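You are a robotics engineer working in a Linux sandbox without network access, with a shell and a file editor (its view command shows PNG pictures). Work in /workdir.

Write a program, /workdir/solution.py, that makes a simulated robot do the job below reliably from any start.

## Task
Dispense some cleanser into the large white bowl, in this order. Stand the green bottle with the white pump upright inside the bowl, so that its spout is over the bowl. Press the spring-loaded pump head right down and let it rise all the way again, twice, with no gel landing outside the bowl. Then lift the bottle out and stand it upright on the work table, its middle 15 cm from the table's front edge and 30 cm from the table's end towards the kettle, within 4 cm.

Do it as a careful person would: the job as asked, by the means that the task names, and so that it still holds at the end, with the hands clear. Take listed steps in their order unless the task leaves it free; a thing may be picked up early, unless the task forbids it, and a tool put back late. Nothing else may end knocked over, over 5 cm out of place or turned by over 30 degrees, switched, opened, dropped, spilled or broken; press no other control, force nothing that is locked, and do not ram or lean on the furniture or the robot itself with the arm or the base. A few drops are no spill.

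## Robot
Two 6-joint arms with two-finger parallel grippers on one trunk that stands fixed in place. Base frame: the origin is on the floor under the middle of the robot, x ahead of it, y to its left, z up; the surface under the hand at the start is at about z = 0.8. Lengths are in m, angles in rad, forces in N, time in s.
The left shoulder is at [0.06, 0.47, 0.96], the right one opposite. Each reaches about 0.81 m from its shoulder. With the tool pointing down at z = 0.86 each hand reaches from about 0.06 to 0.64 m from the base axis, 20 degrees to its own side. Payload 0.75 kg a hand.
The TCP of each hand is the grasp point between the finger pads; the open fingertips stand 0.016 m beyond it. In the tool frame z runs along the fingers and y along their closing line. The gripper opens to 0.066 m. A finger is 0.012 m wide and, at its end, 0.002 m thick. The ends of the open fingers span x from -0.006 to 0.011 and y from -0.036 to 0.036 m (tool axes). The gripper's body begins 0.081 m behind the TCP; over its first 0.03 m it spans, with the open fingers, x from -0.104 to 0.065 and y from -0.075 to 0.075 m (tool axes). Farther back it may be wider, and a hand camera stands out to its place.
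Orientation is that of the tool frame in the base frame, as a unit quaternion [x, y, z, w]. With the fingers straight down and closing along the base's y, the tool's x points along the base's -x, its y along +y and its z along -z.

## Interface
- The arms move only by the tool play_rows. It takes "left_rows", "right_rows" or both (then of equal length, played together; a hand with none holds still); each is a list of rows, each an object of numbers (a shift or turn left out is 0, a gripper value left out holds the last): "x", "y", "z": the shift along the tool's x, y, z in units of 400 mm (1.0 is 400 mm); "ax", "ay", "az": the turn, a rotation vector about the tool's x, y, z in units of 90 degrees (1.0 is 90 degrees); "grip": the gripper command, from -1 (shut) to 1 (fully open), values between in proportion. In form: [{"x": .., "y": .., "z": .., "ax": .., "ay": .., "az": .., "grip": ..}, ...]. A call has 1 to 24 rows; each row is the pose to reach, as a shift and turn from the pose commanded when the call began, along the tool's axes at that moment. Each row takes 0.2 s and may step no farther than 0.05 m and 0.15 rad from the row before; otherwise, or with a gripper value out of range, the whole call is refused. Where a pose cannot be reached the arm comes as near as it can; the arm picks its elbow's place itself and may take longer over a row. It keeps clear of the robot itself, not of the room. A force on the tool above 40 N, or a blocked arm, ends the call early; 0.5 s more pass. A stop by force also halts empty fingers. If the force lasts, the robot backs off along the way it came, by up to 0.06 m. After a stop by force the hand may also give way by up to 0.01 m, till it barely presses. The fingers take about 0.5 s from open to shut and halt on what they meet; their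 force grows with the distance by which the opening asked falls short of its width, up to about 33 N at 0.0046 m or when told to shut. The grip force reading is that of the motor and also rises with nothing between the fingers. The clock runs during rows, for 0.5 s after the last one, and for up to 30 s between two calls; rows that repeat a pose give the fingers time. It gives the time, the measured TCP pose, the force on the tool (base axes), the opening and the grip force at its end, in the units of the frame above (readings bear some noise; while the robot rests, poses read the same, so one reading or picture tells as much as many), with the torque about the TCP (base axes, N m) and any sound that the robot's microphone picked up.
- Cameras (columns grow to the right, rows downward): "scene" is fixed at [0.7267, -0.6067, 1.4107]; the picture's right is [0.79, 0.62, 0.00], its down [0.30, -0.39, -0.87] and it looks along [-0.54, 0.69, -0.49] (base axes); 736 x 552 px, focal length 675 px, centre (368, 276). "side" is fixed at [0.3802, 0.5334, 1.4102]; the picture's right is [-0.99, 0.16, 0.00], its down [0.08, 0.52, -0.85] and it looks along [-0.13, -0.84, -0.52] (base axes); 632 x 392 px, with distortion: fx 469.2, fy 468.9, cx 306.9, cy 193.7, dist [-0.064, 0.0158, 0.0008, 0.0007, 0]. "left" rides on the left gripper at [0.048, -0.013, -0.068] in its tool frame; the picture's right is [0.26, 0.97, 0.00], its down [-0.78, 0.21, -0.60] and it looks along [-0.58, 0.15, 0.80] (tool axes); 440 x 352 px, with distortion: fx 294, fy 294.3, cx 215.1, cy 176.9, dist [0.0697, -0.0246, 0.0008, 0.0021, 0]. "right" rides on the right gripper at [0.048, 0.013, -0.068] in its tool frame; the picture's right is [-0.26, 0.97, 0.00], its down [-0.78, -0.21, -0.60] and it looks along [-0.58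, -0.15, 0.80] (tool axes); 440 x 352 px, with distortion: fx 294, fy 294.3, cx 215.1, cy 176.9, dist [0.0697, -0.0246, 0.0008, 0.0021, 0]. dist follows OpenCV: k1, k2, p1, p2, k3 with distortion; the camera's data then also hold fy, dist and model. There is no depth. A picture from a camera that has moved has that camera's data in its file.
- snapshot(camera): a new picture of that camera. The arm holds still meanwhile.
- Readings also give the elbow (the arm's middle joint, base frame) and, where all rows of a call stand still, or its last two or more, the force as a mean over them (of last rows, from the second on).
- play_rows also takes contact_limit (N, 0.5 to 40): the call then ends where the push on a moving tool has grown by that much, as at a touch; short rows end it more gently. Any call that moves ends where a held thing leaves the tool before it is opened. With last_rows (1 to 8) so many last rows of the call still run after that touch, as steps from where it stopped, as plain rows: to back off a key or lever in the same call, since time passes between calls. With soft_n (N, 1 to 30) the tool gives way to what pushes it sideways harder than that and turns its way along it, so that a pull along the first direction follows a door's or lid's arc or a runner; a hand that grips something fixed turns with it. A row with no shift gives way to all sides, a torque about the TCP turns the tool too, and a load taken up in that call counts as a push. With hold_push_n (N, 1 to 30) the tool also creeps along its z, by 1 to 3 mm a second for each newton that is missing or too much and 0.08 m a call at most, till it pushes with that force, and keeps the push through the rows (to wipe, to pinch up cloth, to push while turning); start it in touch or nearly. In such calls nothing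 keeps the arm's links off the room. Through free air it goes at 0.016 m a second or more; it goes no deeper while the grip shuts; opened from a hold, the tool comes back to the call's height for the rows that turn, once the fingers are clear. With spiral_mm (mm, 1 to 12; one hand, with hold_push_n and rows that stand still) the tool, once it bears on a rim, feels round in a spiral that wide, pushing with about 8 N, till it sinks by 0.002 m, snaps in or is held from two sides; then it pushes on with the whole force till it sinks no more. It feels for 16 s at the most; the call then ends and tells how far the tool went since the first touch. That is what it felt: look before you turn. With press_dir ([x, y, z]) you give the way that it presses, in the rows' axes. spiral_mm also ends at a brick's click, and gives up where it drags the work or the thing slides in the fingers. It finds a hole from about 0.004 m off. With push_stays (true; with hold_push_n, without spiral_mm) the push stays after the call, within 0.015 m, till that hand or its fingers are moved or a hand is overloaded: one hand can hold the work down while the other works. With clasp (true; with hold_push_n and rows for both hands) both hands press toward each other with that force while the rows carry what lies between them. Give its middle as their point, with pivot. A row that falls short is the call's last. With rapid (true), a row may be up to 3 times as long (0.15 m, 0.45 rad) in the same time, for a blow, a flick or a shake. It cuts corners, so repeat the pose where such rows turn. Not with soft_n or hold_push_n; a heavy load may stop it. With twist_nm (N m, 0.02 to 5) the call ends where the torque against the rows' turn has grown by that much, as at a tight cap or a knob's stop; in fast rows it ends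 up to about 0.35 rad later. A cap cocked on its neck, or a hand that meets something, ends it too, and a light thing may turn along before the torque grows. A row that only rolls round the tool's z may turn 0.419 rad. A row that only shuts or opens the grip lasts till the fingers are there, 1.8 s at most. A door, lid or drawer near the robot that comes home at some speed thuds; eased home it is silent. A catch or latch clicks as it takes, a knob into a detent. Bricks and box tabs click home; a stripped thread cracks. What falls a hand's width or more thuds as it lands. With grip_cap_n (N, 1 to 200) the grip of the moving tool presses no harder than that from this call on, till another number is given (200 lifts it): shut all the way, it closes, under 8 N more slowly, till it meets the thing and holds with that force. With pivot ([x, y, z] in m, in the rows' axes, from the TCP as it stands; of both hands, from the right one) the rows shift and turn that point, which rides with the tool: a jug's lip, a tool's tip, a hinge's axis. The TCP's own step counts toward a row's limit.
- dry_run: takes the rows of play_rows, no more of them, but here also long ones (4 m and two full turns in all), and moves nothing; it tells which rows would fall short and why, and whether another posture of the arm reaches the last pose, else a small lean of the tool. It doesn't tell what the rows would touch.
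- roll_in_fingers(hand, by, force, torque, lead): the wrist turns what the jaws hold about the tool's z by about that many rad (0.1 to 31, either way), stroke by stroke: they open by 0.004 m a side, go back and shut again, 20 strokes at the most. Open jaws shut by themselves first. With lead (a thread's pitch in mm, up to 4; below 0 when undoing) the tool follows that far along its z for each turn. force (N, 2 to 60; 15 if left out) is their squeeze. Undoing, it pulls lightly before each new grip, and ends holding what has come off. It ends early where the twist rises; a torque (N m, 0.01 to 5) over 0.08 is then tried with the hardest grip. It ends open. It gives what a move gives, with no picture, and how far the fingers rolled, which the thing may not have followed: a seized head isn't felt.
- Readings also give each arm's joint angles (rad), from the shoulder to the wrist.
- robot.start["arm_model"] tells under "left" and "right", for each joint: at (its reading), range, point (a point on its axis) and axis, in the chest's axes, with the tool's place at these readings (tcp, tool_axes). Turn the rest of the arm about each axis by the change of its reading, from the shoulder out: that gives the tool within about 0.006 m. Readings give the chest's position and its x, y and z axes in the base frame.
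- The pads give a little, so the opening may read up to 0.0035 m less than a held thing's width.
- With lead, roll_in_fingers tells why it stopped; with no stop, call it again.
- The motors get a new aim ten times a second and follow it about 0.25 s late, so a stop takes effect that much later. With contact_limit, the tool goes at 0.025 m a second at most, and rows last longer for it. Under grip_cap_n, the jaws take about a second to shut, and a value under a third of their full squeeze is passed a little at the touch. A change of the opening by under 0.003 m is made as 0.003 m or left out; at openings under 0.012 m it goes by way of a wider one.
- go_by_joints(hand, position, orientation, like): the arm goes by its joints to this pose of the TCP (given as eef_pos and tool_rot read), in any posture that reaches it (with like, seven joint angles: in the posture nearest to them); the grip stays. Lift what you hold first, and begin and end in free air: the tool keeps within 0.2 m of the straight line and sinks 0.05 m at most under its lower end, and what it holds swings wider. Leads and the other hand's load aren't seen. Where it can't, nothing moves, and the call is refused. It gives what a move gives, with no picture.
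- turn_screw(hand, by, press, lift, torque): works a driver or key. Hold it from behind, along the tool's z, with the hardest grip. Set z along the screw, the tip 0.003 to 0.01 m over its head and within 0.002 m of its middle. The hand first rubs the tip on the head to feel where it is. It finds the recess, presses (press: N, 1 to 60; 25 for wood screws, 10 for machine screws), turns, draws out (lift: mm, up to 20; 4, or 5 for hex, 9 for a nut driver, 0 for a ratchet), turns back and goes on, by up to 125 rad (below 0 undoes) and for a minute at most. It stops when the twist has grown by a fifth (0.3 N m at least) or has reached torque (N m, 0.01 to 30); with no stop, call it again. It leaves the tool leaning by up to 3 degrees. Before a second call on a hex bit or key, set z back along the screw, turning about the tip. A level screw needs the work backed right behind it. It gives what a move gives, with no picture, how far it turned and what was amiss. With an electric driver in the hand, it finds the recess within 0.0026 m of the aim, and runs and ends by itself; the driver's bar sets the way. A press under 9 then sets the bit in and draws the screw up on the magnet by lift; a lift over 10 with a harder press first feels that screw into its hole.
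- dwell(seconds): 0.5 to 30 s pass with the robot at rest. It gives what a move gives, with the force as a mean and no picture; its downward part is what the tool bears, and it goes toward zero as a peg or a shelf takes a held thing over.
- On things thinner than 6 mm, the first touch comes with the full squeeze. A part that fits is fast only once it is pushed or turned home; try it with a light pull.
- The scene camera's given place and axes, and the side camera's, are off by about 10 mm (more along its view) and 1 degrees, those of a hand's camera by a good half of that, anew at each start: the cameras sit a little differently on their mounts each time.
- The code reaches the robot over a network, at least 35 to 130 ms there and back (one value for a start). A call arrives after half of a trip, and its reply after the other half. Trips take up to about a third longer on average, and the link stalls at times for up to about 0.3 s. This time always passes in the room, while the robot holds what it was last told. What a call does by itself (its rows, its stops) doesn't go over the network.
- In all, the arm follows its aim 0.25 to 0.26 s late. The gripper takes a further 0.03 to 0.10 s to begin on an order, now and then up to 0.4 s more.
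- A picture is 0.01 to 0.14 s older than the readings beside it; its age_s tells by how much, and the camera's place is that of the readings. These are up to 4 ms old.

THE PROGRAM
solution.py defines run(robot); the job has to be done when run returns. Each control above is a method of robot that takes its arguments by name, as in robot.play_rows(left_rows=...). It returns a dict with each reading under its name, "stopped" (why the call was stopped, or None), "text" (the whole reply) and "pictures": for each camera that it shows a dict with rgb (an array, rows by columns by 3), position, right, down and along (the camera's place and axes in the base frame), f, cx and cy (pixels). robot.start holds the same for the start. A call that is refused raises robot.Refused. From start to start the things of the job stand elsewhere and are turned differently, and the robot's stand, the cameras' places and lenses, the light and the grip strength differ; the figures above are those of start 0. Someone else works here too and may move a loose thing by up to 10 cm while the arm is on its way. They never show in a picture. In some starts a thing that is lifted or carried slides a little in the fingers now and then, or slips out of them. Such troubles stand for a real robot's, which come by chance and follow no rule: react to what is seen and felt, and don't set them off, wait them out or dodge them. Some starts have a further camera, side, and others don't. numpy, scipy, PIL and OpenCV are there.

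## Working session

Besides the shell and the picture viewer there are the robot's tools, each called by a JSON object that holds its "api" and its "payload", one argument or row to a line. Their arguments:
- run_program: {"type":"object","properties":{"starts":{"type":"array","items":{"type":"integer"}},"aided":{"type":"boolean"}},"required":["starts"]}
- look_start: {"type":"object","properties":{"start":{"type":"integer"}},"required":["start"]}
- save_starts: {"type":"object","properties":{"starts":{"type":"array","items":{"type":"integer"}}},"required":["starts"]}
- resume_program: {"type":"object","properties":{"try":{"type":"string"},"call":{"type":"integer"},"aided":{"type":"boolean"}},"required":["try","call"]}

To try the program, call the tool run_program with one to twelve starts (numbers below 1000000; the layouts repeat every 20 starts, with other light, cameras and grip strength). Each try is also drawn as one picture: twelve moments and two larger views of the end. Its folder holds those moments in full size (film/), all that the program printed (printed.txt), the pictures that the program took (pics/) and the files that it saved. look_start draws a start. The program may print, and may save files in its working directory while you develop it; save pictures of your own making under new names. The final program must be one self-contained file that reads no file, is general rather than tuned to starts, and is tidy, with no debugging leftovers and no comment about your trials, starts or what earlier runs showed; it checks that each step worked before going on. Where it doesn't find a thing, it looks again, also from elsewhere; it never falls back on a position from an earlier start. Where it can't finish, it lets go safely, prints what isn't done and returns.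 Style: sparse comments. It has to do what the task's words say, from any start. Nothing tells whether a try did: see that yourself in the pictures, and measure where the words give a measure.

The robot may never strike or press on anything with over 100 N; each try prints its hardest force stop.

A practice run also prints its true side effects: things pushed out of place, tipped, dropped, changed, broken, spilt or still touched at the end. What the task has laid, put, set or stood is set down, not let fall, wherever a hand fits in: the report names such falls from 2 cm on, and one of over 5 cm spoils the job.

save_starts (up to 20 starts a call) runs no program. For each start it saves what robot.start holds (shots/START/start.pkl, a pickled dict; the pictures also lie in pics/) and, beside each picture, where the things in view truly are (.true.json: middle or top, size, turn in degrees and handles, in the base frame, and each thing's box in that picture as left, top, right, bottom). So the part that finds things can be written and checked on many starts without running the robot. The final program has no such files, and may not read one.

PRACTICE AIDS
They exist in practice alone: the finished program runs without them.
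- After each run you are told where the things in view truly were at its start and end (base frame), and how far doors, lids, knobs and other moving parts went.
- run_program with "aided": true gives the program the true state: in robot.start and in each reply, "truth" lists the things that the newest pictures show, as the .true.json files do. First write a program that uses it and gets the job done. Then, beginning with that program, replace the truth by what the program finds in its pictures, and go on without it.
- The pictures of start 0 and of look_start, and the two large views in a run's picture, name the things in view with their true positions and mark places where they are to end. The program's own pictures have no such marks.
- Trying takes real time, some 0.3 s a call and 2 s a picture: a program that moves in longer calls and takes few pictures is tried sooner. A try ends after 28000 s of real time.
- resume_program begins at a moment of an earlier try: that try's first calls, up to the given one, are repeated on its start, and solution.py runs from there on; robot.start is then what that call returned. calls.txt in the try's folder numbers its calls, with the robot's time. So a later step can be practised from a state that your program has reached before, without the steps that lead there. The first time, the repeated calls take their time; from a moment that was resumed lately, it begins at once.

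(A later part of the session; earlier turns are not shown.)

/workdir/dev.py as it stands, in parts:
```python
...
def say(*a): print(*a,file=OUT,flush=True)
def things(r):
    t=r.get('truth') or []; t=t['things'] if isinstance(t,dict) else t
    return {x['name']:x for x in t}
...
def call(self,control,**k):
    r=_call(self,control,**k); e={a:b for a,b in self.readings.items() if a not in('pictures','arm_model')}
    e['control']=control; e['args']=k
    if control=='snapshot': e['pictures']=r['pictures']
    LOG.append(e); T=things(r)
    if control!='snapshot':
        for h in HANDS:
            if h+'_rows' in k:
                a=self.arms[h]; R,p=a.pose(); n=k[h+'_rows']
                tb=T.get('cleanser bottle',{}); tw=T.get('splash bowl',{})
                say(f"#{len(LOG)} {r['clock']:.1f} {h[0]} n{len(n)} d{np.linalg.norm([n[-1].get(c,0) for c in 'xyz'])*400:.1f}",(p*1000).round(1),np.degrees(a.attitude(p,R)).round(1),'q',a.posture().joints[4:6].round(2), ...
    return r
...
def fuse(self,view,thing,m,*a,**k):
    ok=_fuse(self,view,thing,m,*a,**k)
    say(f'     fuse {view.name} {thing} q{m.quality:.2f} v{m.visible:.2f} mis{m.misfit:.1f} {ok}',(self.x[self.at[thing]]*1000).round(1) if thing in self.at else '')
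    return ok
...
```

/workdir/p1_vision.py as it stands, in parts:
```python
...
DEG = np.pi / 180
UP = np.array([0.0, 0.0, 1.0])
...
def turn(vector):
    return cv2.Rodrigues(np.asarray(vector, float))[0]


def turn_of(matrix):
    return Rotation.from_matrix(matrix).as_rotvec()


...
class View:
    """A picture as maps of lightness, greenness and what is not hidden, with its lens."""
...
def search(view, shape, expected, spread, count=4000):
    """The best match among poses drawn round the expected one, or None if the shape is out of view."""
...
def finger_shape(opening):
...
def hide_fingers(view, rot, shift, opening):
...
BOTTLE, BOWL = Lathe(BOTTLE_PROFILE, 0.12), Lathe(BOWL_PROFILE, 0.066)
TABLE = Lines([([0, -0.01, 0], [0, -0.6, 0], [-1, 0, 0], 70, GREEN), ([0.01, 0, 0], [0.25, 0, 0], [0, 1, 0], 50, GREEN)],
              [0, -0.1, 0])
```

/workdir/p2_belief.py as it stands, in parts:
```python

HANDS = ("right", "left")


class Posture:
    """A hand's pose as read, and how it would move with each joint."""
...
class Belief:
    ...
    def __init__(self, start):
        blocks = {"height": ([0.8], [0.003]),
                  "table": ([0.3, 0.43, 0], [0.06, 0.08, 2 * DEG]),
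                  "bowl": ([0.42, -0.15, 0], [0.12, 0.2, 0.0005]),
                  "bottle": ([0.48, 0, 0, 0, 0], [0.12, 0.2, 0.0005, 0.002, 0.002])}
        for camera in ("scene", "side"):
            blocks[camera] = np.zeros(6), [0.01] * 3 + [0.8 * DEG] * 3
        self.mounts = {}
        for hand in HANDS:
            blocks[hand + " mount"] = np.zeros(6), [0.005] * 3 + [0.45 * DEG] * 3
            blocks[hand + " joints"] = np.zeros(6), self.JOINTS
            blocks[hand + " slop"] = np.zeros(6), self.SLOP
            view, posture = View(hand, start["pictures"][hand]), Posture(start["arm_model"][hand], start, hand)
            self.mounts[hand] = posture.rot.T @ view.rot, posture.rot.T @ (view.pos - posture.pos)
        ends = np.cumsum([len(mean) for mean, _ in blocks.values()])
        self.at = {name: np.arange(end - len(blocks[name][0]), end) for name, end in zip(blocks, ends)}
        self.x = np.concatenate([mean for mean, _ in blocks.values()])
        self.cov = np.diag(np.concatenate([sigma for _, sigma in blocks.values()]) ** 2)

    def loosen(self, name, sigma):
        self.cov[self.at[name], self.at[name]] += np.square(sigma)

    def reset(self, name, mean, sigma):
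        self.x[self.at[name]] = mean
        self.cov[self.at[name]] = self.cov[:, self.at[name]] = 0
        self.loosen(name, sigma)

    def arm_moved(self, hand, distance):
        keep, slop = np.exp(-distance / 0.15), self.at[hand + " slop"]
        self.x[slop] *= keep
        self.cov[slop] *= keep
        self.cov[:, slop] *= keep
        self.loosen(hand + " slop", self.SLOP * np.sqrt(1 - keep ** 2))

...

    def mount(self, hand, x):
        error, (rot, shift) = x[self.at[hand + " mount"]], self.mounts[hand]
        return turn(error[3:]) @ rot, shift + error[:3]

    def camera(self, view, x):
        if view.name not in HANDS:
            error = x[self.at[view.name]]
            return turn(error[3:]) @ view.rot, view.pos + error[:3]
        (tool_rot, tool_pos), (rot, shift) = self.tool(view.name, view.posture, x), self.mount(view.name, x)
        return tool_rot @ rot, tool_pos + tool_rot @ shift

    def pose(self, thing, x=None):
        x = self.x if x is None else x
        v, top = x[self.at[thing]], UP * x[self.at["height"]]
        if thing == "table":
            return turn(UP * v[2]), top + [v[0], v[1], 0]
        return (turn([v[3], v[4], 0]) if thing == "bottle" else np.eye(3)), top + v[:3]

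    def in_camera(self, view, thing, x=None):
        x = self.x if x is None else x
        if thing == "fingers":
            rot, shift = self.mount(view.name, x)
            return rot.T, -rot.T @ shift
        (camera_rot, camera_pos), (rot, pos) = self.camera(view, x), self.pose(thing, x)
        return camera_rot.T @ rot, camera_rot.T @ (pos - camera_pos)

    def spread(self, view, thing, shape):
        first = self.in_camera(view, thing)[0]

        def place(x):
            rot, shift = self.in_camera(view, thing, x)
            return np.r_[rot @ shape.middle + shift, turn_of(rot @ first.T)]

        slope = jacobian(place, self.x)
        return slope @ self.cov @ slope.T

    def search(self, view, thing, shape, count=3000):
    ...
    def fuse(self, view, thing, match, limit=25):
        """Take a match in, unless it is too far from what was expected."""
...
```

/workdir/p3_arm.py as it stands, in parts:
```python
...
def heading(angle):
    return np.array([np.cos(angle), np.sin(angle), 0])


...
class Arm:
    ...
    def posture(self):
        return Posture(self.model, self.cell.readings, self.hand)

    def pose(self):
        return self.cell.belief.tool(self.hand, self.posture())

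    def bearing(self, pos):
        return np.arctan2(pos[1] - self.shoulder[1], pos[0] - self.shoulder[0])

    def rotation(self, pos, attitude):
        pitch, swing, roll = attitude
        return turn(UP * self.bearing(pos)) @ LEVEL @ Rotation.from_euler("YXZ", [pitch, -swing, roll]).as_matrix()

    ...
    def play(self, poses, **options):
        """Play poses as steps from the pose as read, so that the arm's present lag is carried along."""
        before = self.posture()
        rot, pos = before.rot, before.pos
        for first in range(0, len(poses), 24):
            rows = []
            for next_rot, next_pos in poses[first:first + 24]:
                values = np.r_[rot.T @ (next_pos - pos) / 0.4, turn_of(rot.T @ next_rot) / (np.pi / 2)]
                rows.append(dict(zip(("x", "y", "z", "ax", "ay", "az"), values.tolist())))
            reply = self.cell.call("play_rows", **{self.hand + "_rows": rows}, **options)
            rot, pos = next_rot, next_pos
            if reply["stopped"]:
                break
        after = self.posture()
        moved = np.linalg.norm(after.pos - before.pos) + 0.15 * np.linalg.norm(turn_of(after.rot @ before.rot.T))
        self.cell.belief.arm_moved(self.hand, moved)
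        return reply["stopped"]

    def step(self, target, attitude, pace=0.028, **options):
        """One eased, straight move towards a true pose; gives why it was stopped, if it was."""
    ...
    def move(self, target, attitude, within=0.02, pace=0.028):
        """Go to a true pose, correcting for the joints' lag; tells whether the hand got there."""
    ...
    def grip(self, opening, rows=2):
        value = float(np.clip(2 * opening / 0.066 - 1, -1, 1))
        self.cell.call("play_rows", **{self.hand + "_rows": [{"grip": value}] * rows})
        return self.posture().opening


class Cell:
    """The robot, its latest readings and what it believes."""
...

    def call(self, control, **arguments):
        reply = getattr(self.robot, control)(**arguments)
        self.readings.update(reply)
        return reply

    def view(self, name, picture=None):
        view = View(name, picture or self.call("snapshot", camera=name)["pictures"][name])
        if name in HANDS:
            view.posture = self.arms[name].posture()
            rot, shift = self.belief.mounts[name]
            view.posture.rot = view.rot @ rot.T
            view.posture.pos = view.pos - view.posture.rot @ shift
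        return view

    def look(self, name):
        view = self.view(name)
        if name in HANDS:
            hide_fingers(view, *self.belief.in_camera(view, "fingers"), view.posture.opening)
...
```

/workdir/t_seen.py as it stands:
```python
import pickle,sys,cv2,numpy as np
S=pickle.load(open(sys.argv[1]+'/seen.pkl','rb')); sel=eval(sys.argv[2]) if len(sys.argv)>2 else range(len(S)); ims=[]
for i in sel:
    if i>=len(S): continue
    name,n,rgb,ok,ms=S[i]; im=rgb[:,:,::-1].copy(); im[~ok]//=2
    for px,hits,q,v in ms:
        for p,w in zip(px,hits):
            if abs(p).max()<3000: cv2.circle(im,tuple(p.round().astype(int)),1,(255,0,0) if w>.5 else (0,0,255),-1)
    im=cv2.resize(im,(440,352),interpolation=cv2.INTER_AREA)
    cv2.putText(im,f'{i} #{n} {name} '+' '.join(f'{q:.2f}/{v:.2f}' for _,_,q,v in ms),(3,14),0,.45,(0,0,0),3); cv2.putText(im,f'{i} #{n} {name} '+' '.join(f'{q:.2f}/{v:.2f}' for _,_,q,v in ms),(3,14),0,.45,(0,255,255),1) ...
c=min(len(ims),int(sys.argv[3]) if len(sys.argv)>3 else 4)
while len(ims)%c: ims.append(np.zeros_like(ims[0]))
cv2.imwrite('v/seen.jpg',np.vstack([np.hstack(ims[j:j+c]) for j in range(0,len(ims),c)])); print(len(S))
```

View /workdir/v/seen.jpg

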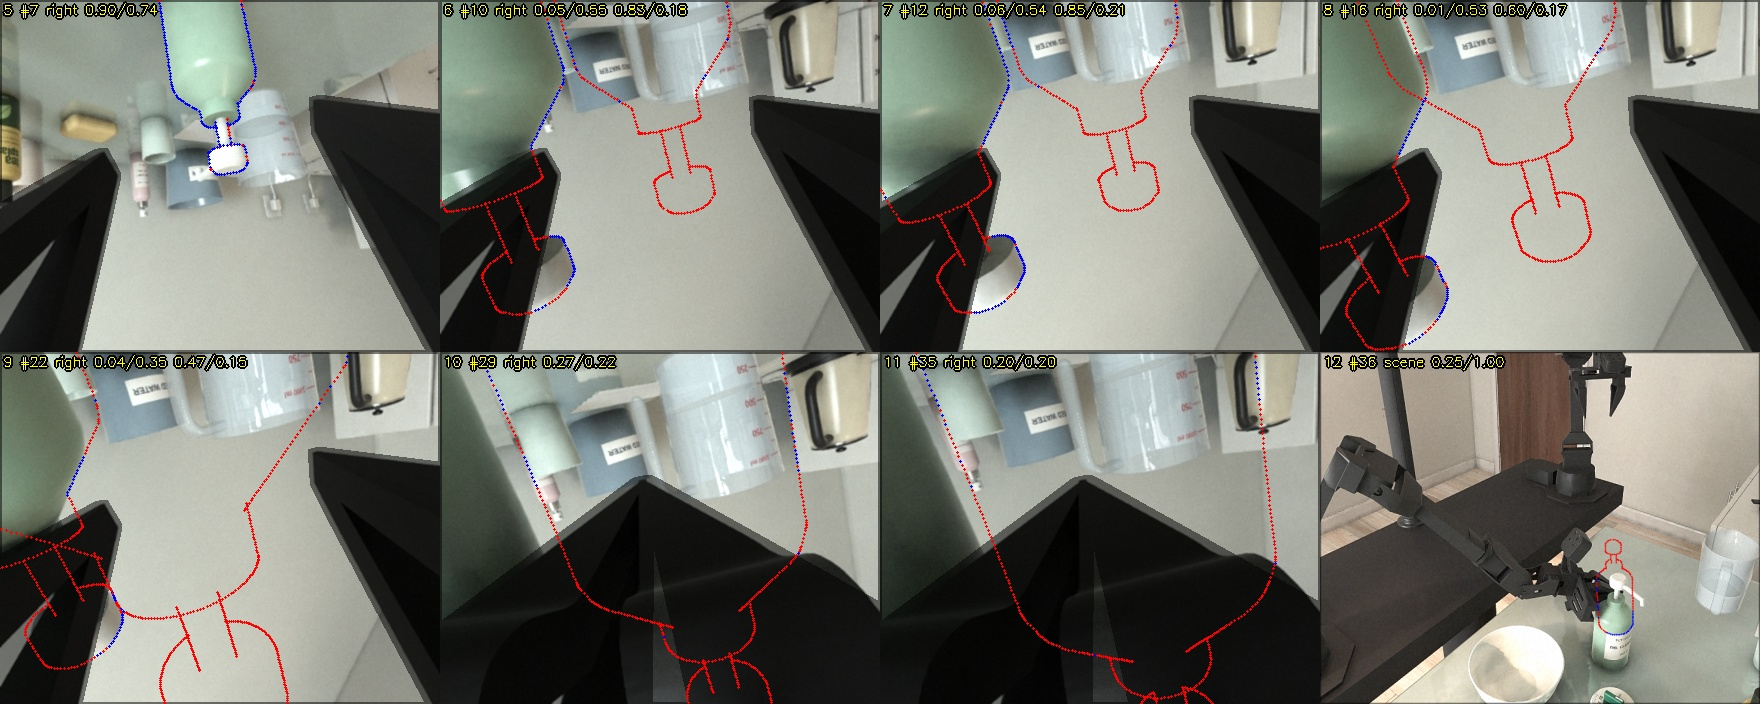

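```bash
cd /workdir && rm -f cal.pkl.bak && python3 - <<'E'
s=open('p2_belief.py').read()
s=s.replace('''HANDS = ("right", "left")
''','''HANDS = ("right", "left")
NECK = 0.139
''')
s=s.replace('''        self.mounts = {}
''','''        self.mounts, self.postures, self.holder = {}, {}, None
''')
s=s.replace('''            self.mounts[hand] = posture.rot.T @ view.rot, posture.rot.T @ (view.pos - posture.pos)
''','''            self.mounts[hand] = posture.rot.T @ view.rot, posture.rot.T @ (view.pos - posture.pos)
            self.postures[hand] = posture
''')
a=s.index("    def arm_moved"); b=s.index("    def mount(")
s=s[:a]+'''    def arm_moved(self, hand, posture):
        before, self.postures[hand] = self.postures[hand], posture
        distance = np.linalg.norm(posture.pos - before.pos) + 0.15 * np.linalg.norm(turn_of(posture.rot @ before.rot.T))
        keep, slop = np.exp(-distance / 0.15), self.at[hand + " slop"]
        self.x[slop] *= keep
        self.cov[slop] *= keep
        self.cov[:, slop] *= keep
        self.loosen(hand + " slop", self.SLOP * np.sqrt(1 - keep ** 2))

    def tool(self, hand, x=None):
        """The hand's true pose."""
        x = self.x if x is None else x
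        posture, joints, slop = self.postures[hand], x[self.at[hand + " joints"]], x[self.at[hand + " slop"]]
        return turn(posture.turns @ joints + slop[3:]) @ posture.rot, posture.pos + posture.shifts @ joints + slop[:3]

'''+s[b:]
s=s.replace("self.tool(view.name, view.posture, x)","self.tool(view.name, x)")
a=s.index("    def pose("); b=s.index("    def in_camera(")
s=s[:a]+'''    def pose(self, thing, x=None):
        """A thing's turn and the place of its foot. A held bottle is counted from the hand and swings at its neck."""
        x = self.x if x is None else x
        v, top = x[self.at[thing]], UP * x[self.at["height"]]
        if thing == "table":
            return turn(UP * v[2]), top + [v[0], v[1], 0]
        if thing == "bowl":
            return np.eye(3), top + v
        rot, neck = turn([v[3], v[4], 0]), top + v[:3] + UP * NECK
        if self.holder:
            tool_rot, tool_pos = self.tool(self.holder, x)
            rot, neck = tool_rot @ self.hold.T @ rot, tool_pos + tool_rot @ self.hold.T @ v[:3]
        return rot, neck - NECK * rot[:, 2]

    def take(self, hand):
        rot, foot = self.pose("bottle")
        self.holder, (self.hold, pos) = hand, self.tool(hand)
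        self.reset("bottle", np.r_[foot + NECK * rot[:, 2] - pos, -rot[1, 2], rot[0, 2]], [0.002] * 3 + [1.5 * DEG] * 2)

    def let_go(self):
        rot, foot = self.pose("bottle")
        self.holder = None
        self.reset("bottle", np.r_[foot[:2], foot[2] - self.x[self.at["height"]], 0, 0], [0.004] * 3 + [1 * DEG] * 2)

'''+s[b:]
open('p2_belief.py','w').write(s)

s=open('p3_arm.py').read()
s=s.replace("return Posture(self.model, self.cell.readings, self.hand)","return self.cell.belief.postures[self.hand]")
s=s.replace("self.cell.belief.tool(self.hand, self.posture())","self.cell.belief.tool(self.hand)")
s=s.replace('''        before = self.posture()
        rot, pos = before.rot, before.pos
''','''        rot, pos = self.posture().rot, self.posture().pos
''')
a=s.index("        after = self.posture()"); b=s.index('        return reply["stopped"]')
s=s[:a]+s[b:]
a=s.index("    def call(self")
s=s[:a]+'''    def call(self, control, **arguments):
        reply = getattr(self.robot, control)(**arguments)
        self.readings.update(reply)
        if control != "snapshot":
            for hand, arm in self.arms.items():
                self.belief.arm_moved(hand, Posture(arm.model, self.readings, hand))
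        return reply

    def look(self, name):
        view = View(name, self.call("snapshot", camera=name)["pictures"][name])
        if name in HANDS:
            posture, (rot, shift) = self.arms[name].posture(), self.belief.mounts[name]
            posture.rot = view.rot @ rot.T
            posture.pos = view.pos - posture.rot @ shift
            hide_fingers(view, *self.belief.in_camera(view, "fingers"), posture.opening)
        return view
'''
open('p3_arm.py','w').write(s)
E
cat > e3.py <<'E'


def run(robot):
    c=Cell(robot); b=c.belief; T=things(robot.start); R=c.arms['right']; L=c.arms['left']
    SH={'bottle':BOTTLE,'bowl':BOWL,'table':TABLE}
    def see(v,*names):
        ok=True
        for n in names:
            m=b.search(v,n,SH[n])
            if not(m and m.quality>.45 and m.visible>.15 and b.fuse(v,n,m)): ok=False; say('     miss',v.name,n,m and (round(m.quality,2),round(m.visible,2)))
        return ok
    for h in HANDS:
        v=View(h,robot.start['pictures'][h]); b.fuse(v,'fingers',b.search(v,'fingers',finger_shape(b.postures[h].opening)))
    def truth(): b.reset('bottle',things(c.readings)['cleanser bottle']['centre'][:2]+[0,0,0],[.02,.02,.0005,.002,.002])
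    truth(); b.reset('bowl',T['splash bowl']['centre'][:2]+[0],[.02,.02,.0005])
    L.move(np.array([.22,.3,1.15]),(85*DEG,0,0)); R.move(np.array([.24,-.16,1.13]),(85*DEG,0,40*DEG))
    see(c.look('right'),'bottle','bowl'); see(c.look('scene'),'bottle','bowl','table'); see(c.look('left'),'bottle','table')
    P=14*DEG; att=(P,0,0)
    def neck(): r,p=b.pose('bottle'); return p+r@[0,0,.139]
    def tcp(back): n=neck(); r=R.rotation(n,att); return n+r@[-.002,0,.006]-back*heading(R.bearing(n))
    def approach():
        for back,up,pitch,within in((.16,.06,45,.02),(.12,.02,28,.02),(.08,.005,18,.005),(.04,0,14,.002),(0,0,14,.0015)):
            R.move(tcp(back)+UP*up,(pitch*DEG,0,0),within)
            if not see(c.look('right'),'bottle'): return False
        R.move(tcp(0),att,.0015); return True
    while not approach():
        r,p=R.pose(); R.move(p-.07*heading(R.bearing(p))+UP*.03,(40*DEG,0,0)); truth()
    R.grip(0); b.take('right'); see(c.look('right'),'bottle')
    def inhand():
        r,p=R.pose(); br,bp=b.pose('bottle'); return r.T@br[:,2],r.T@(bp+NECK*br[:,2]-p)
    def carry(to,within=.02,pace=.015):
        r0,p0=R.pose(); off=b.pose('bottle')[1]-p0
        R.move(to-turn(UP*(R.bearing(to)-R.bearing(p0)))@off,att,within,pace); b.loosen('bottle',[.001]*3+[.02]*2)
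    carry(b.pose('bottle')[1]+UP*.015,.003); see(c.look('right'),'bottle'); see(c.look('scene'),'bottle'); say('inhand',*inhand())
    carry(b.pose('bottle')[1]+UP*.08); see(c.look('right'),'bottle'); say('inhand',*inhand())
    carry(b.pose('bowl')[1]+UP*.095,.003)
    W=b.pose('bowl')[1]
    L.move(np.array([W[0]-.1,W[1]+.3,1.05]),(65*DEG,0,15*DEG))
    see(c.look('right'),'bottle'); see(c.look('scene'),'bottle','bowl'); see(c.look('left'),'bottle','bowl'); say('inhand',*inhand())
    carry(b.pose('bowl')[1]+UP*.025,.0015); see(c.look('right'),'bottle'); see(c.look('scene'),'bottle','bowl'); see(c.look('left'),'bottle','bowl')
    carry(b.pose('bowl')[1]+UP*.018,.0015)
    for k in range(8):
        n=R.posture(); R.play([(n.rot,n.pos-UP*.003)]); c.look('scene')
    n=R.posture(); R.play([(n.rot,n.pos+UP*.004)])
    R.grip(.05); R.grip(.066); b.let_go(); see(c.look('right'),'bottle')
    R.move(tcp(.08),att,.004); see(c.look('right'),'bottle'); see(c.look('scene'),'bottle','bowl'); see(c.look('left'),'bottle','bowl')
E
python3 - <<'E'
s=open('/workdir/dev.py').read()
s=s.replace("(self.x[self.at[thing]]*1000).round(1) if thing in self.at else '')","*(((self.pose(thing)[1]*1000).round(1),np.degrees(self.pose(thing)[0][:2,2]).round(1) if thing=='bottle' else '') if thing in self.at else ()))")
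s=s.replace("'q',a.posture().joints[4:6].round(2),'F',r[h+'_contact_force'],'op',","'q5',a.posture().joints[5].round(2),'F',r[h+'_contact_force'],")
s=s.replace("tb.get('centre'),tb.get('tilt'),tw.get('centre'),","tb.get('centre'),tb.get('tilt'),")
open('/workdir/dev.py','w').write(s)
E
cat p1_vision.py p2_belief.py p3_arm.py e3.py dev.py > solution.py
```

```text
(no output)
```

{"api": "run_program", "payload": {
  "starts": [0],
  "aided": true
}}

```text
start 0: the program ran to its end; ended at 73 s after 71 calls; force stops 0; side effects: none; picture: runs/007_start0/film.png
truly, at the start (base frame, m): cleanser bottle middle [0.46, 0.009, 0.871], turned 15.0 degrees; splash bowl middle [0.388, -0.221, 0.833], turned -65.0 degrees; cleanser pump middle [0.468, 0.011, 0.975], slid to -0.0 (shut 0.0, open 0.013); work table top [0.608, -0.269, 0.8], turned 180.0 degrees; timer dial middle [0.555, -0.165, 0.837], turned to 0.0 degrees (shut 0.0, open 180.0); wind-up timer middle [0.555, -0.165, 0.814], turned -90.0 degrees
truly, at the end (base frame, m): cleanser bottle middle [0.385, -0.221, 0.878], turned 2.0 degrees; splash bowl middle [0.388, -0.221, 0.833], turned -65.0 degrees; cleanser pump middle [0.394, -0.22, 0.982], slid to -0.0 (shut 0.0, open 0.013); work table top [0.608, -0.269, 0.8], turned 180.0 degrees; timer dial middle [0.555, -0.165, 0.837], turned to 0.0 degrees (shut 0.0, open 180.0); wind-up timer middle [0.555, -0.165, 0.814], turned -90.0 degrees; mask practice form middle [0.625, -0.325, 0.838], turned 180.0 degrees; measuring jug middle [0.61, 0.24, 0.872], turned -80.0 degrees; lower mask half middle [0.563, -0.6, 0.805], its own corners [[0.521, -0.546, 0.804], [0.521, -0.654, 0.804], [0.602, -0.707, 0.804], [0.603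, -0.494, 0.804]], 100% lying open; bottle cap middle [0.75, -0.11, 0.932], turned -90.0 degrees
truly, parts that move: cleanser pump slides from 0 (shut) to 13 (open) mm: -0 at the start, -0 to -0 on the way, -0 at the end; timer dial turns from 0 (shut) to 180 (open) degrees: 0 at the start, 0 to 0 on the way, 0 at the end; work table brush drawer slides from 0 (shut) to 328 (open) mm: 0 at the start, 0 to 0 on the way, 0 at the end
```

```bash
cd /workdir && cut -c1-170 runs/007_start0/dev.txt | sed -n 13,100p; python3 t_seen.py runs/007_start0 "range(9,25)" 4
```

```text
     fuse right bottle q0.92 v0.71 mis1.0 True [460.2   7.8 800.3] [ 0. -0.]
#8 15.3 r n5 d69.4 [384.7 -77.  959.6] [27.9  0.2  0.4] q5 -0.22 F [1.6, 1.5, 8.3] 0.0661 0.1  [0.46, 0.009, 0.871] 0 -0.0
     fuse right bottle q0.91 v0.62 mis0.6 True [461.1   8.4 800.4] [-0. -0.]
#10 17.2 r n4 d43.2 [410.8 -50.2 938.9] [18.9  0.1  0.3] q5 -0.49 F [-7.5, -9.6, 4.9] 0.0661 0.0  [0.46, 0.009, 0.871] 0 -0.0
#11 18.4 r n2 d7.0 [414.  -48.1 944.2] [17.9  0.4  0.2] q5 -0.5 F [-8.2, -7.4, 3.4] 0.0661 0.0  [0.46, 0.009, 0.871] 0 -0.0
     fuse right bottle q0.92 v0.55 mis0.7 True [461.8   9.  800.6] [-0. -0.]
#13 20.0 r n3 d39.8 [439.8 -18.4 940.9] [14.   0.4  0.2] q5 -0.54 F [-7.1, -8.6, 5.3] 0.0661 0.0  [0.46, 0.009, 0.871] 0 -0.0
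     fuse right bottle q0.90 v0.53 mis0.1 True [462.    9.1 800.8] [-0. -0.]
#15 21.9 r n3 d40.2 [465.1  13.4 941.6] [13.4  0.5  0.3] q5 -0.47 F [-10.0, -10.9, 3.5] 0.0661 0.0  [0.46, 0.009, 0.871] 0 -0.0
#16 23.0 r n2 d1.7 [467.4  14.5 940.8] [13.9  0.2  0.2] q5 -0.45 F [-9.6, -12.3, 3.1] 0.0661 0.1  [0.46, 0.009, 0.871] 0 -0.0
#17 24.0 r n2 d1.6 [466.5  15.5 940.6] [14.   0.4 -0. ] q5 -0.45 F [-1.3, -1.6, 4.2] 0.0661 0.1  [0.46, 0.009, 0.871] 0 -0.0
#18 25.0 r n2 d1.6 [466.1  15.1 939.8] [14.   0.4 -0.1] q5 -0.45 F [2.6, 3.7, 3.5] 0.0661 0.1  [0.46, 0.009, 0.871] 0 -0.0
     fuse right bottle q0.82 v0.42 mis0.5 True [462.1   9.1 800.9] [ 0. -0.]
#20 26.8 r n2 d2.1 [465.5  13.  936. ] [14.3  0.2  0.3] q5 -0.46 F [3.7, 4.9, 1.3] 0.0661 0.0  [0.46, 0.009, 0.871] 0 -0.0
#21 27.9 r n2 d4.5 [465.2  12.6 934.9] [14.6  0.3  0.4] q5 -0.45 F [0.5, -0.5, -1.7] 0.0661 0.0  [0.46, 0.009, 0.871] 0 -0.0
#22 28.9 r n2 d5.7 [463.8  13.9 935.2] [14.5  0.6  0.2] q5 -0.45 F [-4.7, -3.2, -2.5] 0.0661 0.0  [0.46, 0.009, 0.871] 0 -0.0
#23 30.0 r n2 d5.7 [465.9  13.9 937.6] [14.1  0.3  0.2] q5 -0.46 F [-4.0, -4.2, -5.7] 0.0661 0.0  [0.46, 0.009, 0.871] 0 -0.0
#24 31.2 r n2 d2.8 [466.9  13.9 938.1] [14.3  0.4  0. ] q5 -0.45 F [-4.0, -1.6, -8.0] 0.0661 0.1  [0.46, 0.009, 0.871] 0 -0.0
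#25 32.4 r n2 d0.0 [467.1  14.2 940. ] [14.   0.2 -0. ] q5 -0.45 F [1.1, 2.0, 0.1] 0.0273 32.3  [0.461, 0.008, 0.871] 0 -0.0
     fuse right bottle q0.88 v0.33 mis0.6 True [462.6   7.8 800.5] [0.  0.1]
#27 34.3 r n3 d15.0 [467.   12.9 939.8] [15.   0.5  0.1] q5 -0.42 F [2.0, 1.7, -9.2] 0.0273 33.8  [0.461, 0.007, 0.871] 0 -0.0
#28 35.5 r n3 d15.2 [468.3  12.5 950. ] [14.8  0.1  0.3] q5 -0.4 F [5.0, 3.3, -14.6] 0.0273 33.4  [0.462, 0.007, 0.881] 0 -0.0
#29 36.5 r n2 d5.4 [467.1  13.9 952.9] [14.5  0.3  0. ] q5 -0.4 F [1.8, 3.1, -13.1] 0.0273 33.0  [0.461, 0.008, 0.884] 0 -0.0
     fuse right bottle q0.86 v0.33 mis0.5 True [462.6   8.2 813.6] [ 0.  -0.2]
     fuse scene bottle q0.66 v1.00 mis0.6 True [463.4   9.  814.1] [-0.2 -0.4]
inhand [-0.9662 -0.0015 -0.2577] [ 0.0025 -0.0001 -0.0078]
#32 39.7 r n7 d80.0 [ 467.2   12.1 1034.5] [13.3 -0.   0.2] q5 -0.22 F [2.0, 1.6, -14.8] 0.0273 33.3  [0.462, 0.007, 0.965] 2 -0.0
     fuse right bottle q0.86 v0.33 mis0.1 True [464.5   8.9 895.3] [-0.9 -1.2]
inhand [-0.9666 -0.001  -0.2565] [ 0.0026 -0.0001 -0.008 ]
#34 44.7 r n18 d242.3 [ 394.3 -216.9 1045.6] [12.2  0.8  1.3] q5 -0.42 F [11.6, 10.4, -7.7] 0.0273 33.1  [0.388, -0.218, 0.976] 3 -0.0
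#35 45.7 r n2 d9.9 [ 393.5 -220.  1040.1] [13.1  0.3  0.3] q5 -0.4 F [10.7, 4.8, -7.0] 0.0273 33.5  [0.387, -0.223, 0.97] 2 -0.0
#36 46.7 r n2 d4.8 [ 391.1 -218.2 1037.4] [13.9  0.3  0.2] q5 -0.39 F [2.5, 2.8, -7.2] 0.0273 33.0  [0.384, -0.222, 0.968] 1 -0.0
#37 49.5 l n11 d256.1 [ 288.1   81.9 1051.8] [65.3  1.2 17. ] q5 1.06 F [-6.3, 12.3, -4.7] 0.0661 0.1  [0.384, -0.222, 0.967] 1 -0.0
     fuse right bottle q0.85 v0.33 mis0.0 True [ 386.3 -221.6  897.8] [-0.5 -0.6]
     fuse scene bottle q0.62 v1.00 mis0.4 True [ 385.5 -221.7  897.5] [-0.3 -0.6]
     fuse scene bowl q0.82 v0.80 mis0.5 True [ 389.  -220.7  801.3] 
     fuse left bottle q0.63 v1.00 mis3.4 True [ 386.3 -221.2  897.7] [-0.6 -0.7]
     fuse left bowl q0.69 v1.00 mis1.4 True [ 388.9 -220.5  801.5] 
inhand [-0.9663 -0.0009 -0.2576] [ 0.0027 -0.0001 -0.0079]
#41 53.5 r n6 d71.2 [ 394.5 -215.7  974.2] [13.1  0.1  0.5] q5 -0.7 F [2.3, -0.9, 6.5] 0.0273 33.0  [0.388, -0.219, 0.904] 2 -0.0
#42 54.5 r n2 d8.2 [ 393.1 -216.4  966.4] [13.8  0.6 -0.1] q5 -0.72 F [-0.1, 2.2, 5.9] 0.0273 32.7  [0.387, -0.22, 0.896] 1 -0.0
     fuse right bottle q0.80 v0.33 mis0.1 True [ 389.8 -220.1  826.6] [-0.8 -0.5]
     fuse scene bottle q0.66 v1.00 mis0.5 True [ 389.9 -219.4  826.7] [-0.8 -0.7]
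     fuse scene bowl q0.75 v0.80 mis0.9 True [ 388.9 -220.4  801.6] 
     fuse left bottle q0.61 v1.00 mis1.5 True [ 390.5 -219.3  826.9] [-1.  -0.7]
     fuse left bowl q0.64 v1.00 mis1.2 True [ 388.6 -220.2  801.6] 
#46 57.4 r n2 d7.5 [ 392.3 -218.   959. ] [13.8  0.2  0.5] q5 -0.75 F [3.5, -0.1, 6.0] 0.0273 32.9  [0.385, -0.222, 0.889] 1 -0.0
#47 58.3 r n1 d3.0 [ 391.6 -218.1  956.1] [13.9  0.3  0.6] q5 -0.76 F [2.6, -0.8, 6.2] 0.0273 33.4  [0.384, -0.222, 0.886] 1 -0.0
#49 59.3 r n1 d3.0 [ 391.7 -217.6  952.9] [14.1  0.2  0.6] q5 -0.78 F [-0.2, 2.0, 5.7] 0.0273 32.3  [0.385, -0.222, 0.883] 1 -0.0
#51 60.3 r n1 d3.0 [ 391.9 -217.7  949.5] [14.   0.2  0.6] q5 -0.79 F [0.3, -0.5, 5.9] 0.0273 32.9  [0.385, -0.222, 0.88] 1 -0.0
#53 61.3 r n1 d3.0 [ 391.9 -217.7  948.3] [13.7  0.3  0.6] q5 -0.81 F [1.0, 1.2, 6.9] 0.0273 33.1  [0.385, -0.222, 0.878] 1 -0.0
#55 62.3 r n1 d3.0 [ 392.3 -217.2  948.2] [13.2  0.2  0.6] q5 -0.82 F [-0.1, 1.2, 9.3] 0.0273 33.0  [0.385, -0.221, 0.878] 1 -0.0
#57 63.3 r n1 d3.0 [ 392.7 -216.6  948.2] [12.6  0.3  0.4] q5 -0.84 F [-2.1, -0.8, 10.6] 0.0273 32.7  [0.385, -0.221, 0.878] 0 -0.0
#59 64.3 r n1 d3.0 [ 393.  -216.1  948.3] [12.1  0.3  0.4] q5 -0.86 F [-3.0, -1.9, 13.3] 0.0273 32.6  [0.385, -0.221, 0.878] 0 -0.0
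#61 65.2 r n1 d3.0 [ 393.4 -215.7  948.5] [11.7  0.3  0.4] q5 -0.87 F [-1.7, -3.1, 15.4] 0.0273 33.3  [0.386, -0.221, 0.878] 0 -0.0
#63 66.2 r n1 d4.0 [ 393.3 -215.8  948.4] [11.7  0.3  0.4] q5 -0.87 F [0.8, 0.3, 3.2] 0.0273 33.3  [0.386, -0.221, 0.878] 0 -0.0
#64 67.4 r n2 d0.0 [ 392.4 -216.1  944.2] [12.8  0.4  0.6] q5 -0.86 F [-0.4, 2.7, 4.1] 0.0504 0.0  [0.385, -0.221, 0.878] 0 -0.0
#65 68.7 r n2 d0.0 [ 392.3 -216.2  943.9] [13.   0.4  0.6] q5 -0.86 F [-0.6, 0.2, 4.7] 0.0661 0.1  [0.385, -0.221, 0.878] 0 -0.0
     fuse right bottle q0.77 v0.42 mis1.9 True [ 387.8 -219.4  808.9] [0.1 0. ]
#67 70.8 r n4 d80.5 [ 330.3 -264.9  940.4] [15.1  0.2  0.6] q5 -0.87 F [7.6, 7.6, -13.7] 0.0661 0.1  [0.385, -0.221, 0.878] 0 -0.0
#68 71.9 r n2 d8.1 [ 328.4 -264.5  948.3] [14.3  0.2  0. ] q5 -0.85 F [8.7, 5.0, -12.0] 0.0661 0.0  [0.385, -0.221, 0.878] 0 -0.0
     fuse right bottle q0.93 v0.55 mis0.1 True [ 387.8 -219.5  809.1] [0.1 0. ]
     fuse scene bottle q0.64 v1.00 mis0.3 True [ 387.5 -219.8  808.9] [0.1 0. ]
     fuse scene bowl q0.79 v0.80 mis0.6 True [ 388.8 -219.6  802. ] 
     fuse left bottle q0.53 v1.00 mis1.0 True [ 387.1 -219.8  808.7] [0.1 0. ]
     fuse left bowl q0.67 v1.00 mis0.5 True [ 389.  -219.6  802.2] 
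24
```

View /workdir/v/seen.jpg

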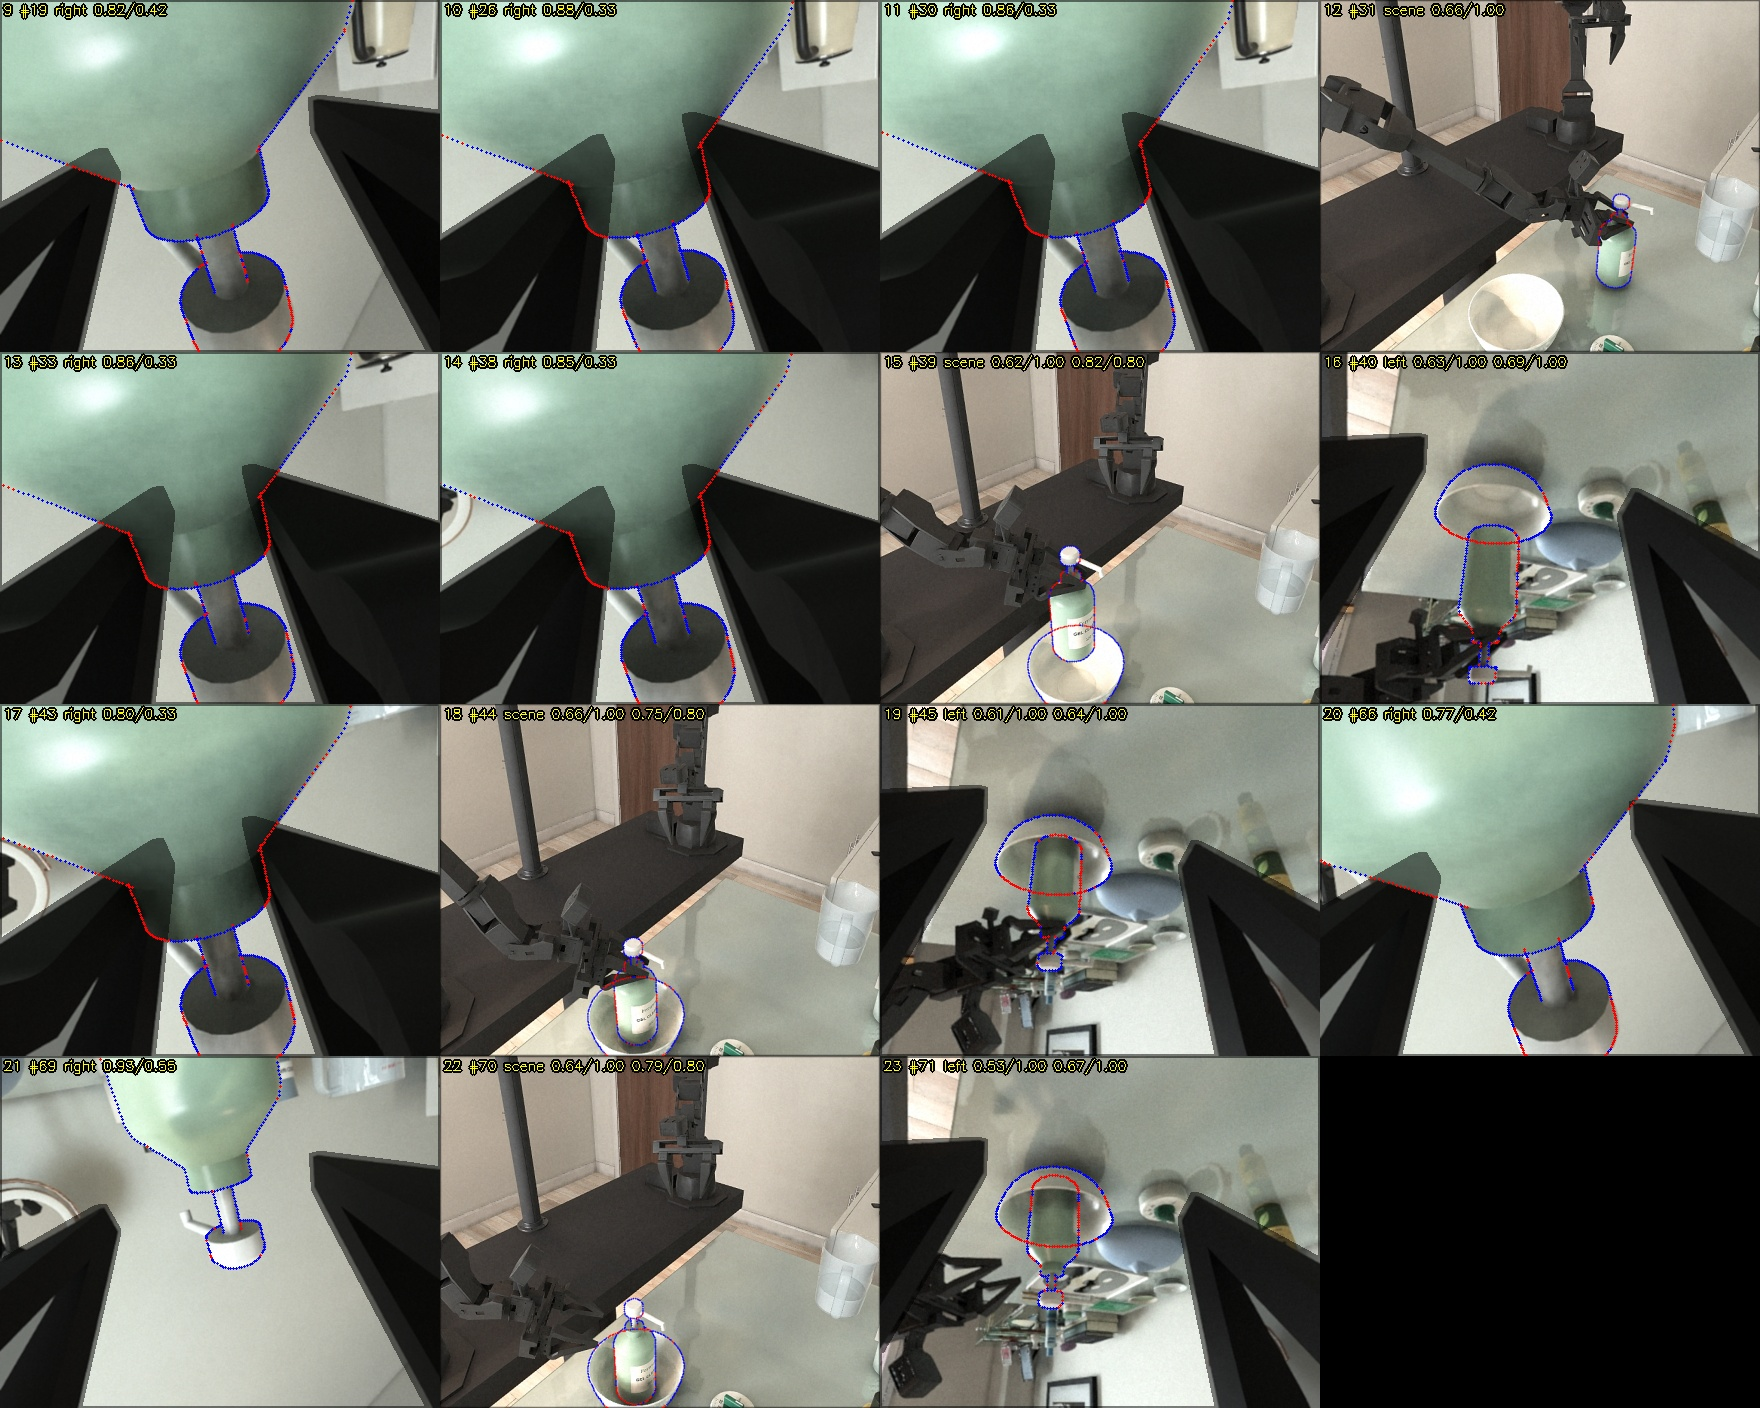

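```bash
cd /workdir && python3 - <<'E'
s=open('e3.py').read()
a=s.index("    W=b.pose('bowl')[1]")
s=s[:a]+'''    see(c.look('right'),'bottle'); see(c.look('scene'),'bottle','bowl')
    carry(b.pose('bowl')[1]+UP*.018,.003)
    for k in range(5):
        n=R.posture(); R.play([(n.rot,n.pos-UP*.004)])
    R.grip(.05); b.let_go(); see(c.look('right'),'bottle')
    R.move(tcp(.07),att,.01); see(c.look('right'),'bottle')
    for pitch in (55,35):
        pa=(pitch*DEG,0,0)
        def over(h): r,p=b.pose('bottle'); top=p+r@[0,0,.186]; return top+UP*h-R.rotation(top,pa)@[.007,0,.0164]
        R.move(over(.04)-.04*heading(R.bearing(neck())),pa); R.grip(0); see(c.look('right'),'bottle')
        R.move(over(.025),pa,.003); see(c.look('right'),'bottle')
        R.move(over(.008),pa,.003); see(c.look('right'),'bottle')
        say('PRESS',pitch,over(0))
        for k in range(16):
            p=R.pose()[1]; t=over(0); t[2]=p[2]-.004
            if R.step(t,pa): break
            if k%2: b.search(c.look('right'),'bottle',BOTTLE)
            if c.readings['right_contact_force'][2]>34: break
        R.move(over(.02),pa,.005); see(c.look('right'),'bottle')
'''
open('e3.py','w').write(s)
E
cat p1_vision.py p2_belief.py p3_arm.py e3.py dev.py > solution.py
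```

```text
(no output)
```

{"api": "run_program", "payload": {
  "starts": [0],
  "aided": true
}}

```text
start 0: the program ran to its end; ended at 128 s after 121 calls; force stops 1, the hardest at 40 N; side effects: none; picture: runs/008_start0/film.png
truly, at the start (base frame, m): cleanser bottle middle [0.46, 0.009, 0.871], turned 15.0 degrees; splash bowl middle [0.388, -0.221, 0.833], turned -65.0 degrees; cleanser pump middle [0.468, 0.011, 0.975], slid to -0.0 (shut 0.0, open 0.013); work table top [0.608, -0.269, 0.8], turned 180.0 degrees; timer dial middle [0.555, -0.165, 0.837], turned to 0.0 degrees (shut 0.0, open 180.0); wind-up timer middle [0.555, -0.165, 0.814], turned -90.0 degrees
truly, at the end (base frame, m): cleanser bottle middle [0.389, -0.22, 0.878], turned 2.0 degrees; splash bowl middle [0.388, -0.221, 0.833], turned -65.0 degrees; cleanser pump middle [0.398, -0.219, 0.982], slid to -0.0 (shut 0.0, open 0.013); work table top [0.608, -0.269, 0.8], turned 180.0 degrees; timer dial middle [0.555, -0.165, 0.837], turned to 0.0 degrees (shut 0.0, open 180.0); wind-up timer middle [0.555, -0.165, 0.814], turned -90.0 degrees; mask practice form middle [0.625, -0.325, 0.838], turned 180.0 degrees; bottle cap middle [0.75, -0.11, 0.932], turned -90.0 degrees; tea splash bottle middle [0.75, -0.11, 0.867], turned -90.0 degrees
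truly, parts that move: cleanser pump slides from 0 (shut) to 13 (open) mm: -0 at the start, -0 to 13 on the way, -0 at the end; timer dial turns from 0 (shut) to 180 (open) degrees: 0 at the start, 0 to 0 on the way, 0 at the end; work table brush drawer slides from 0 (shut) to 328 (open) mm: 0 at the start, 0 to 0 on the way, 0 at the end
```

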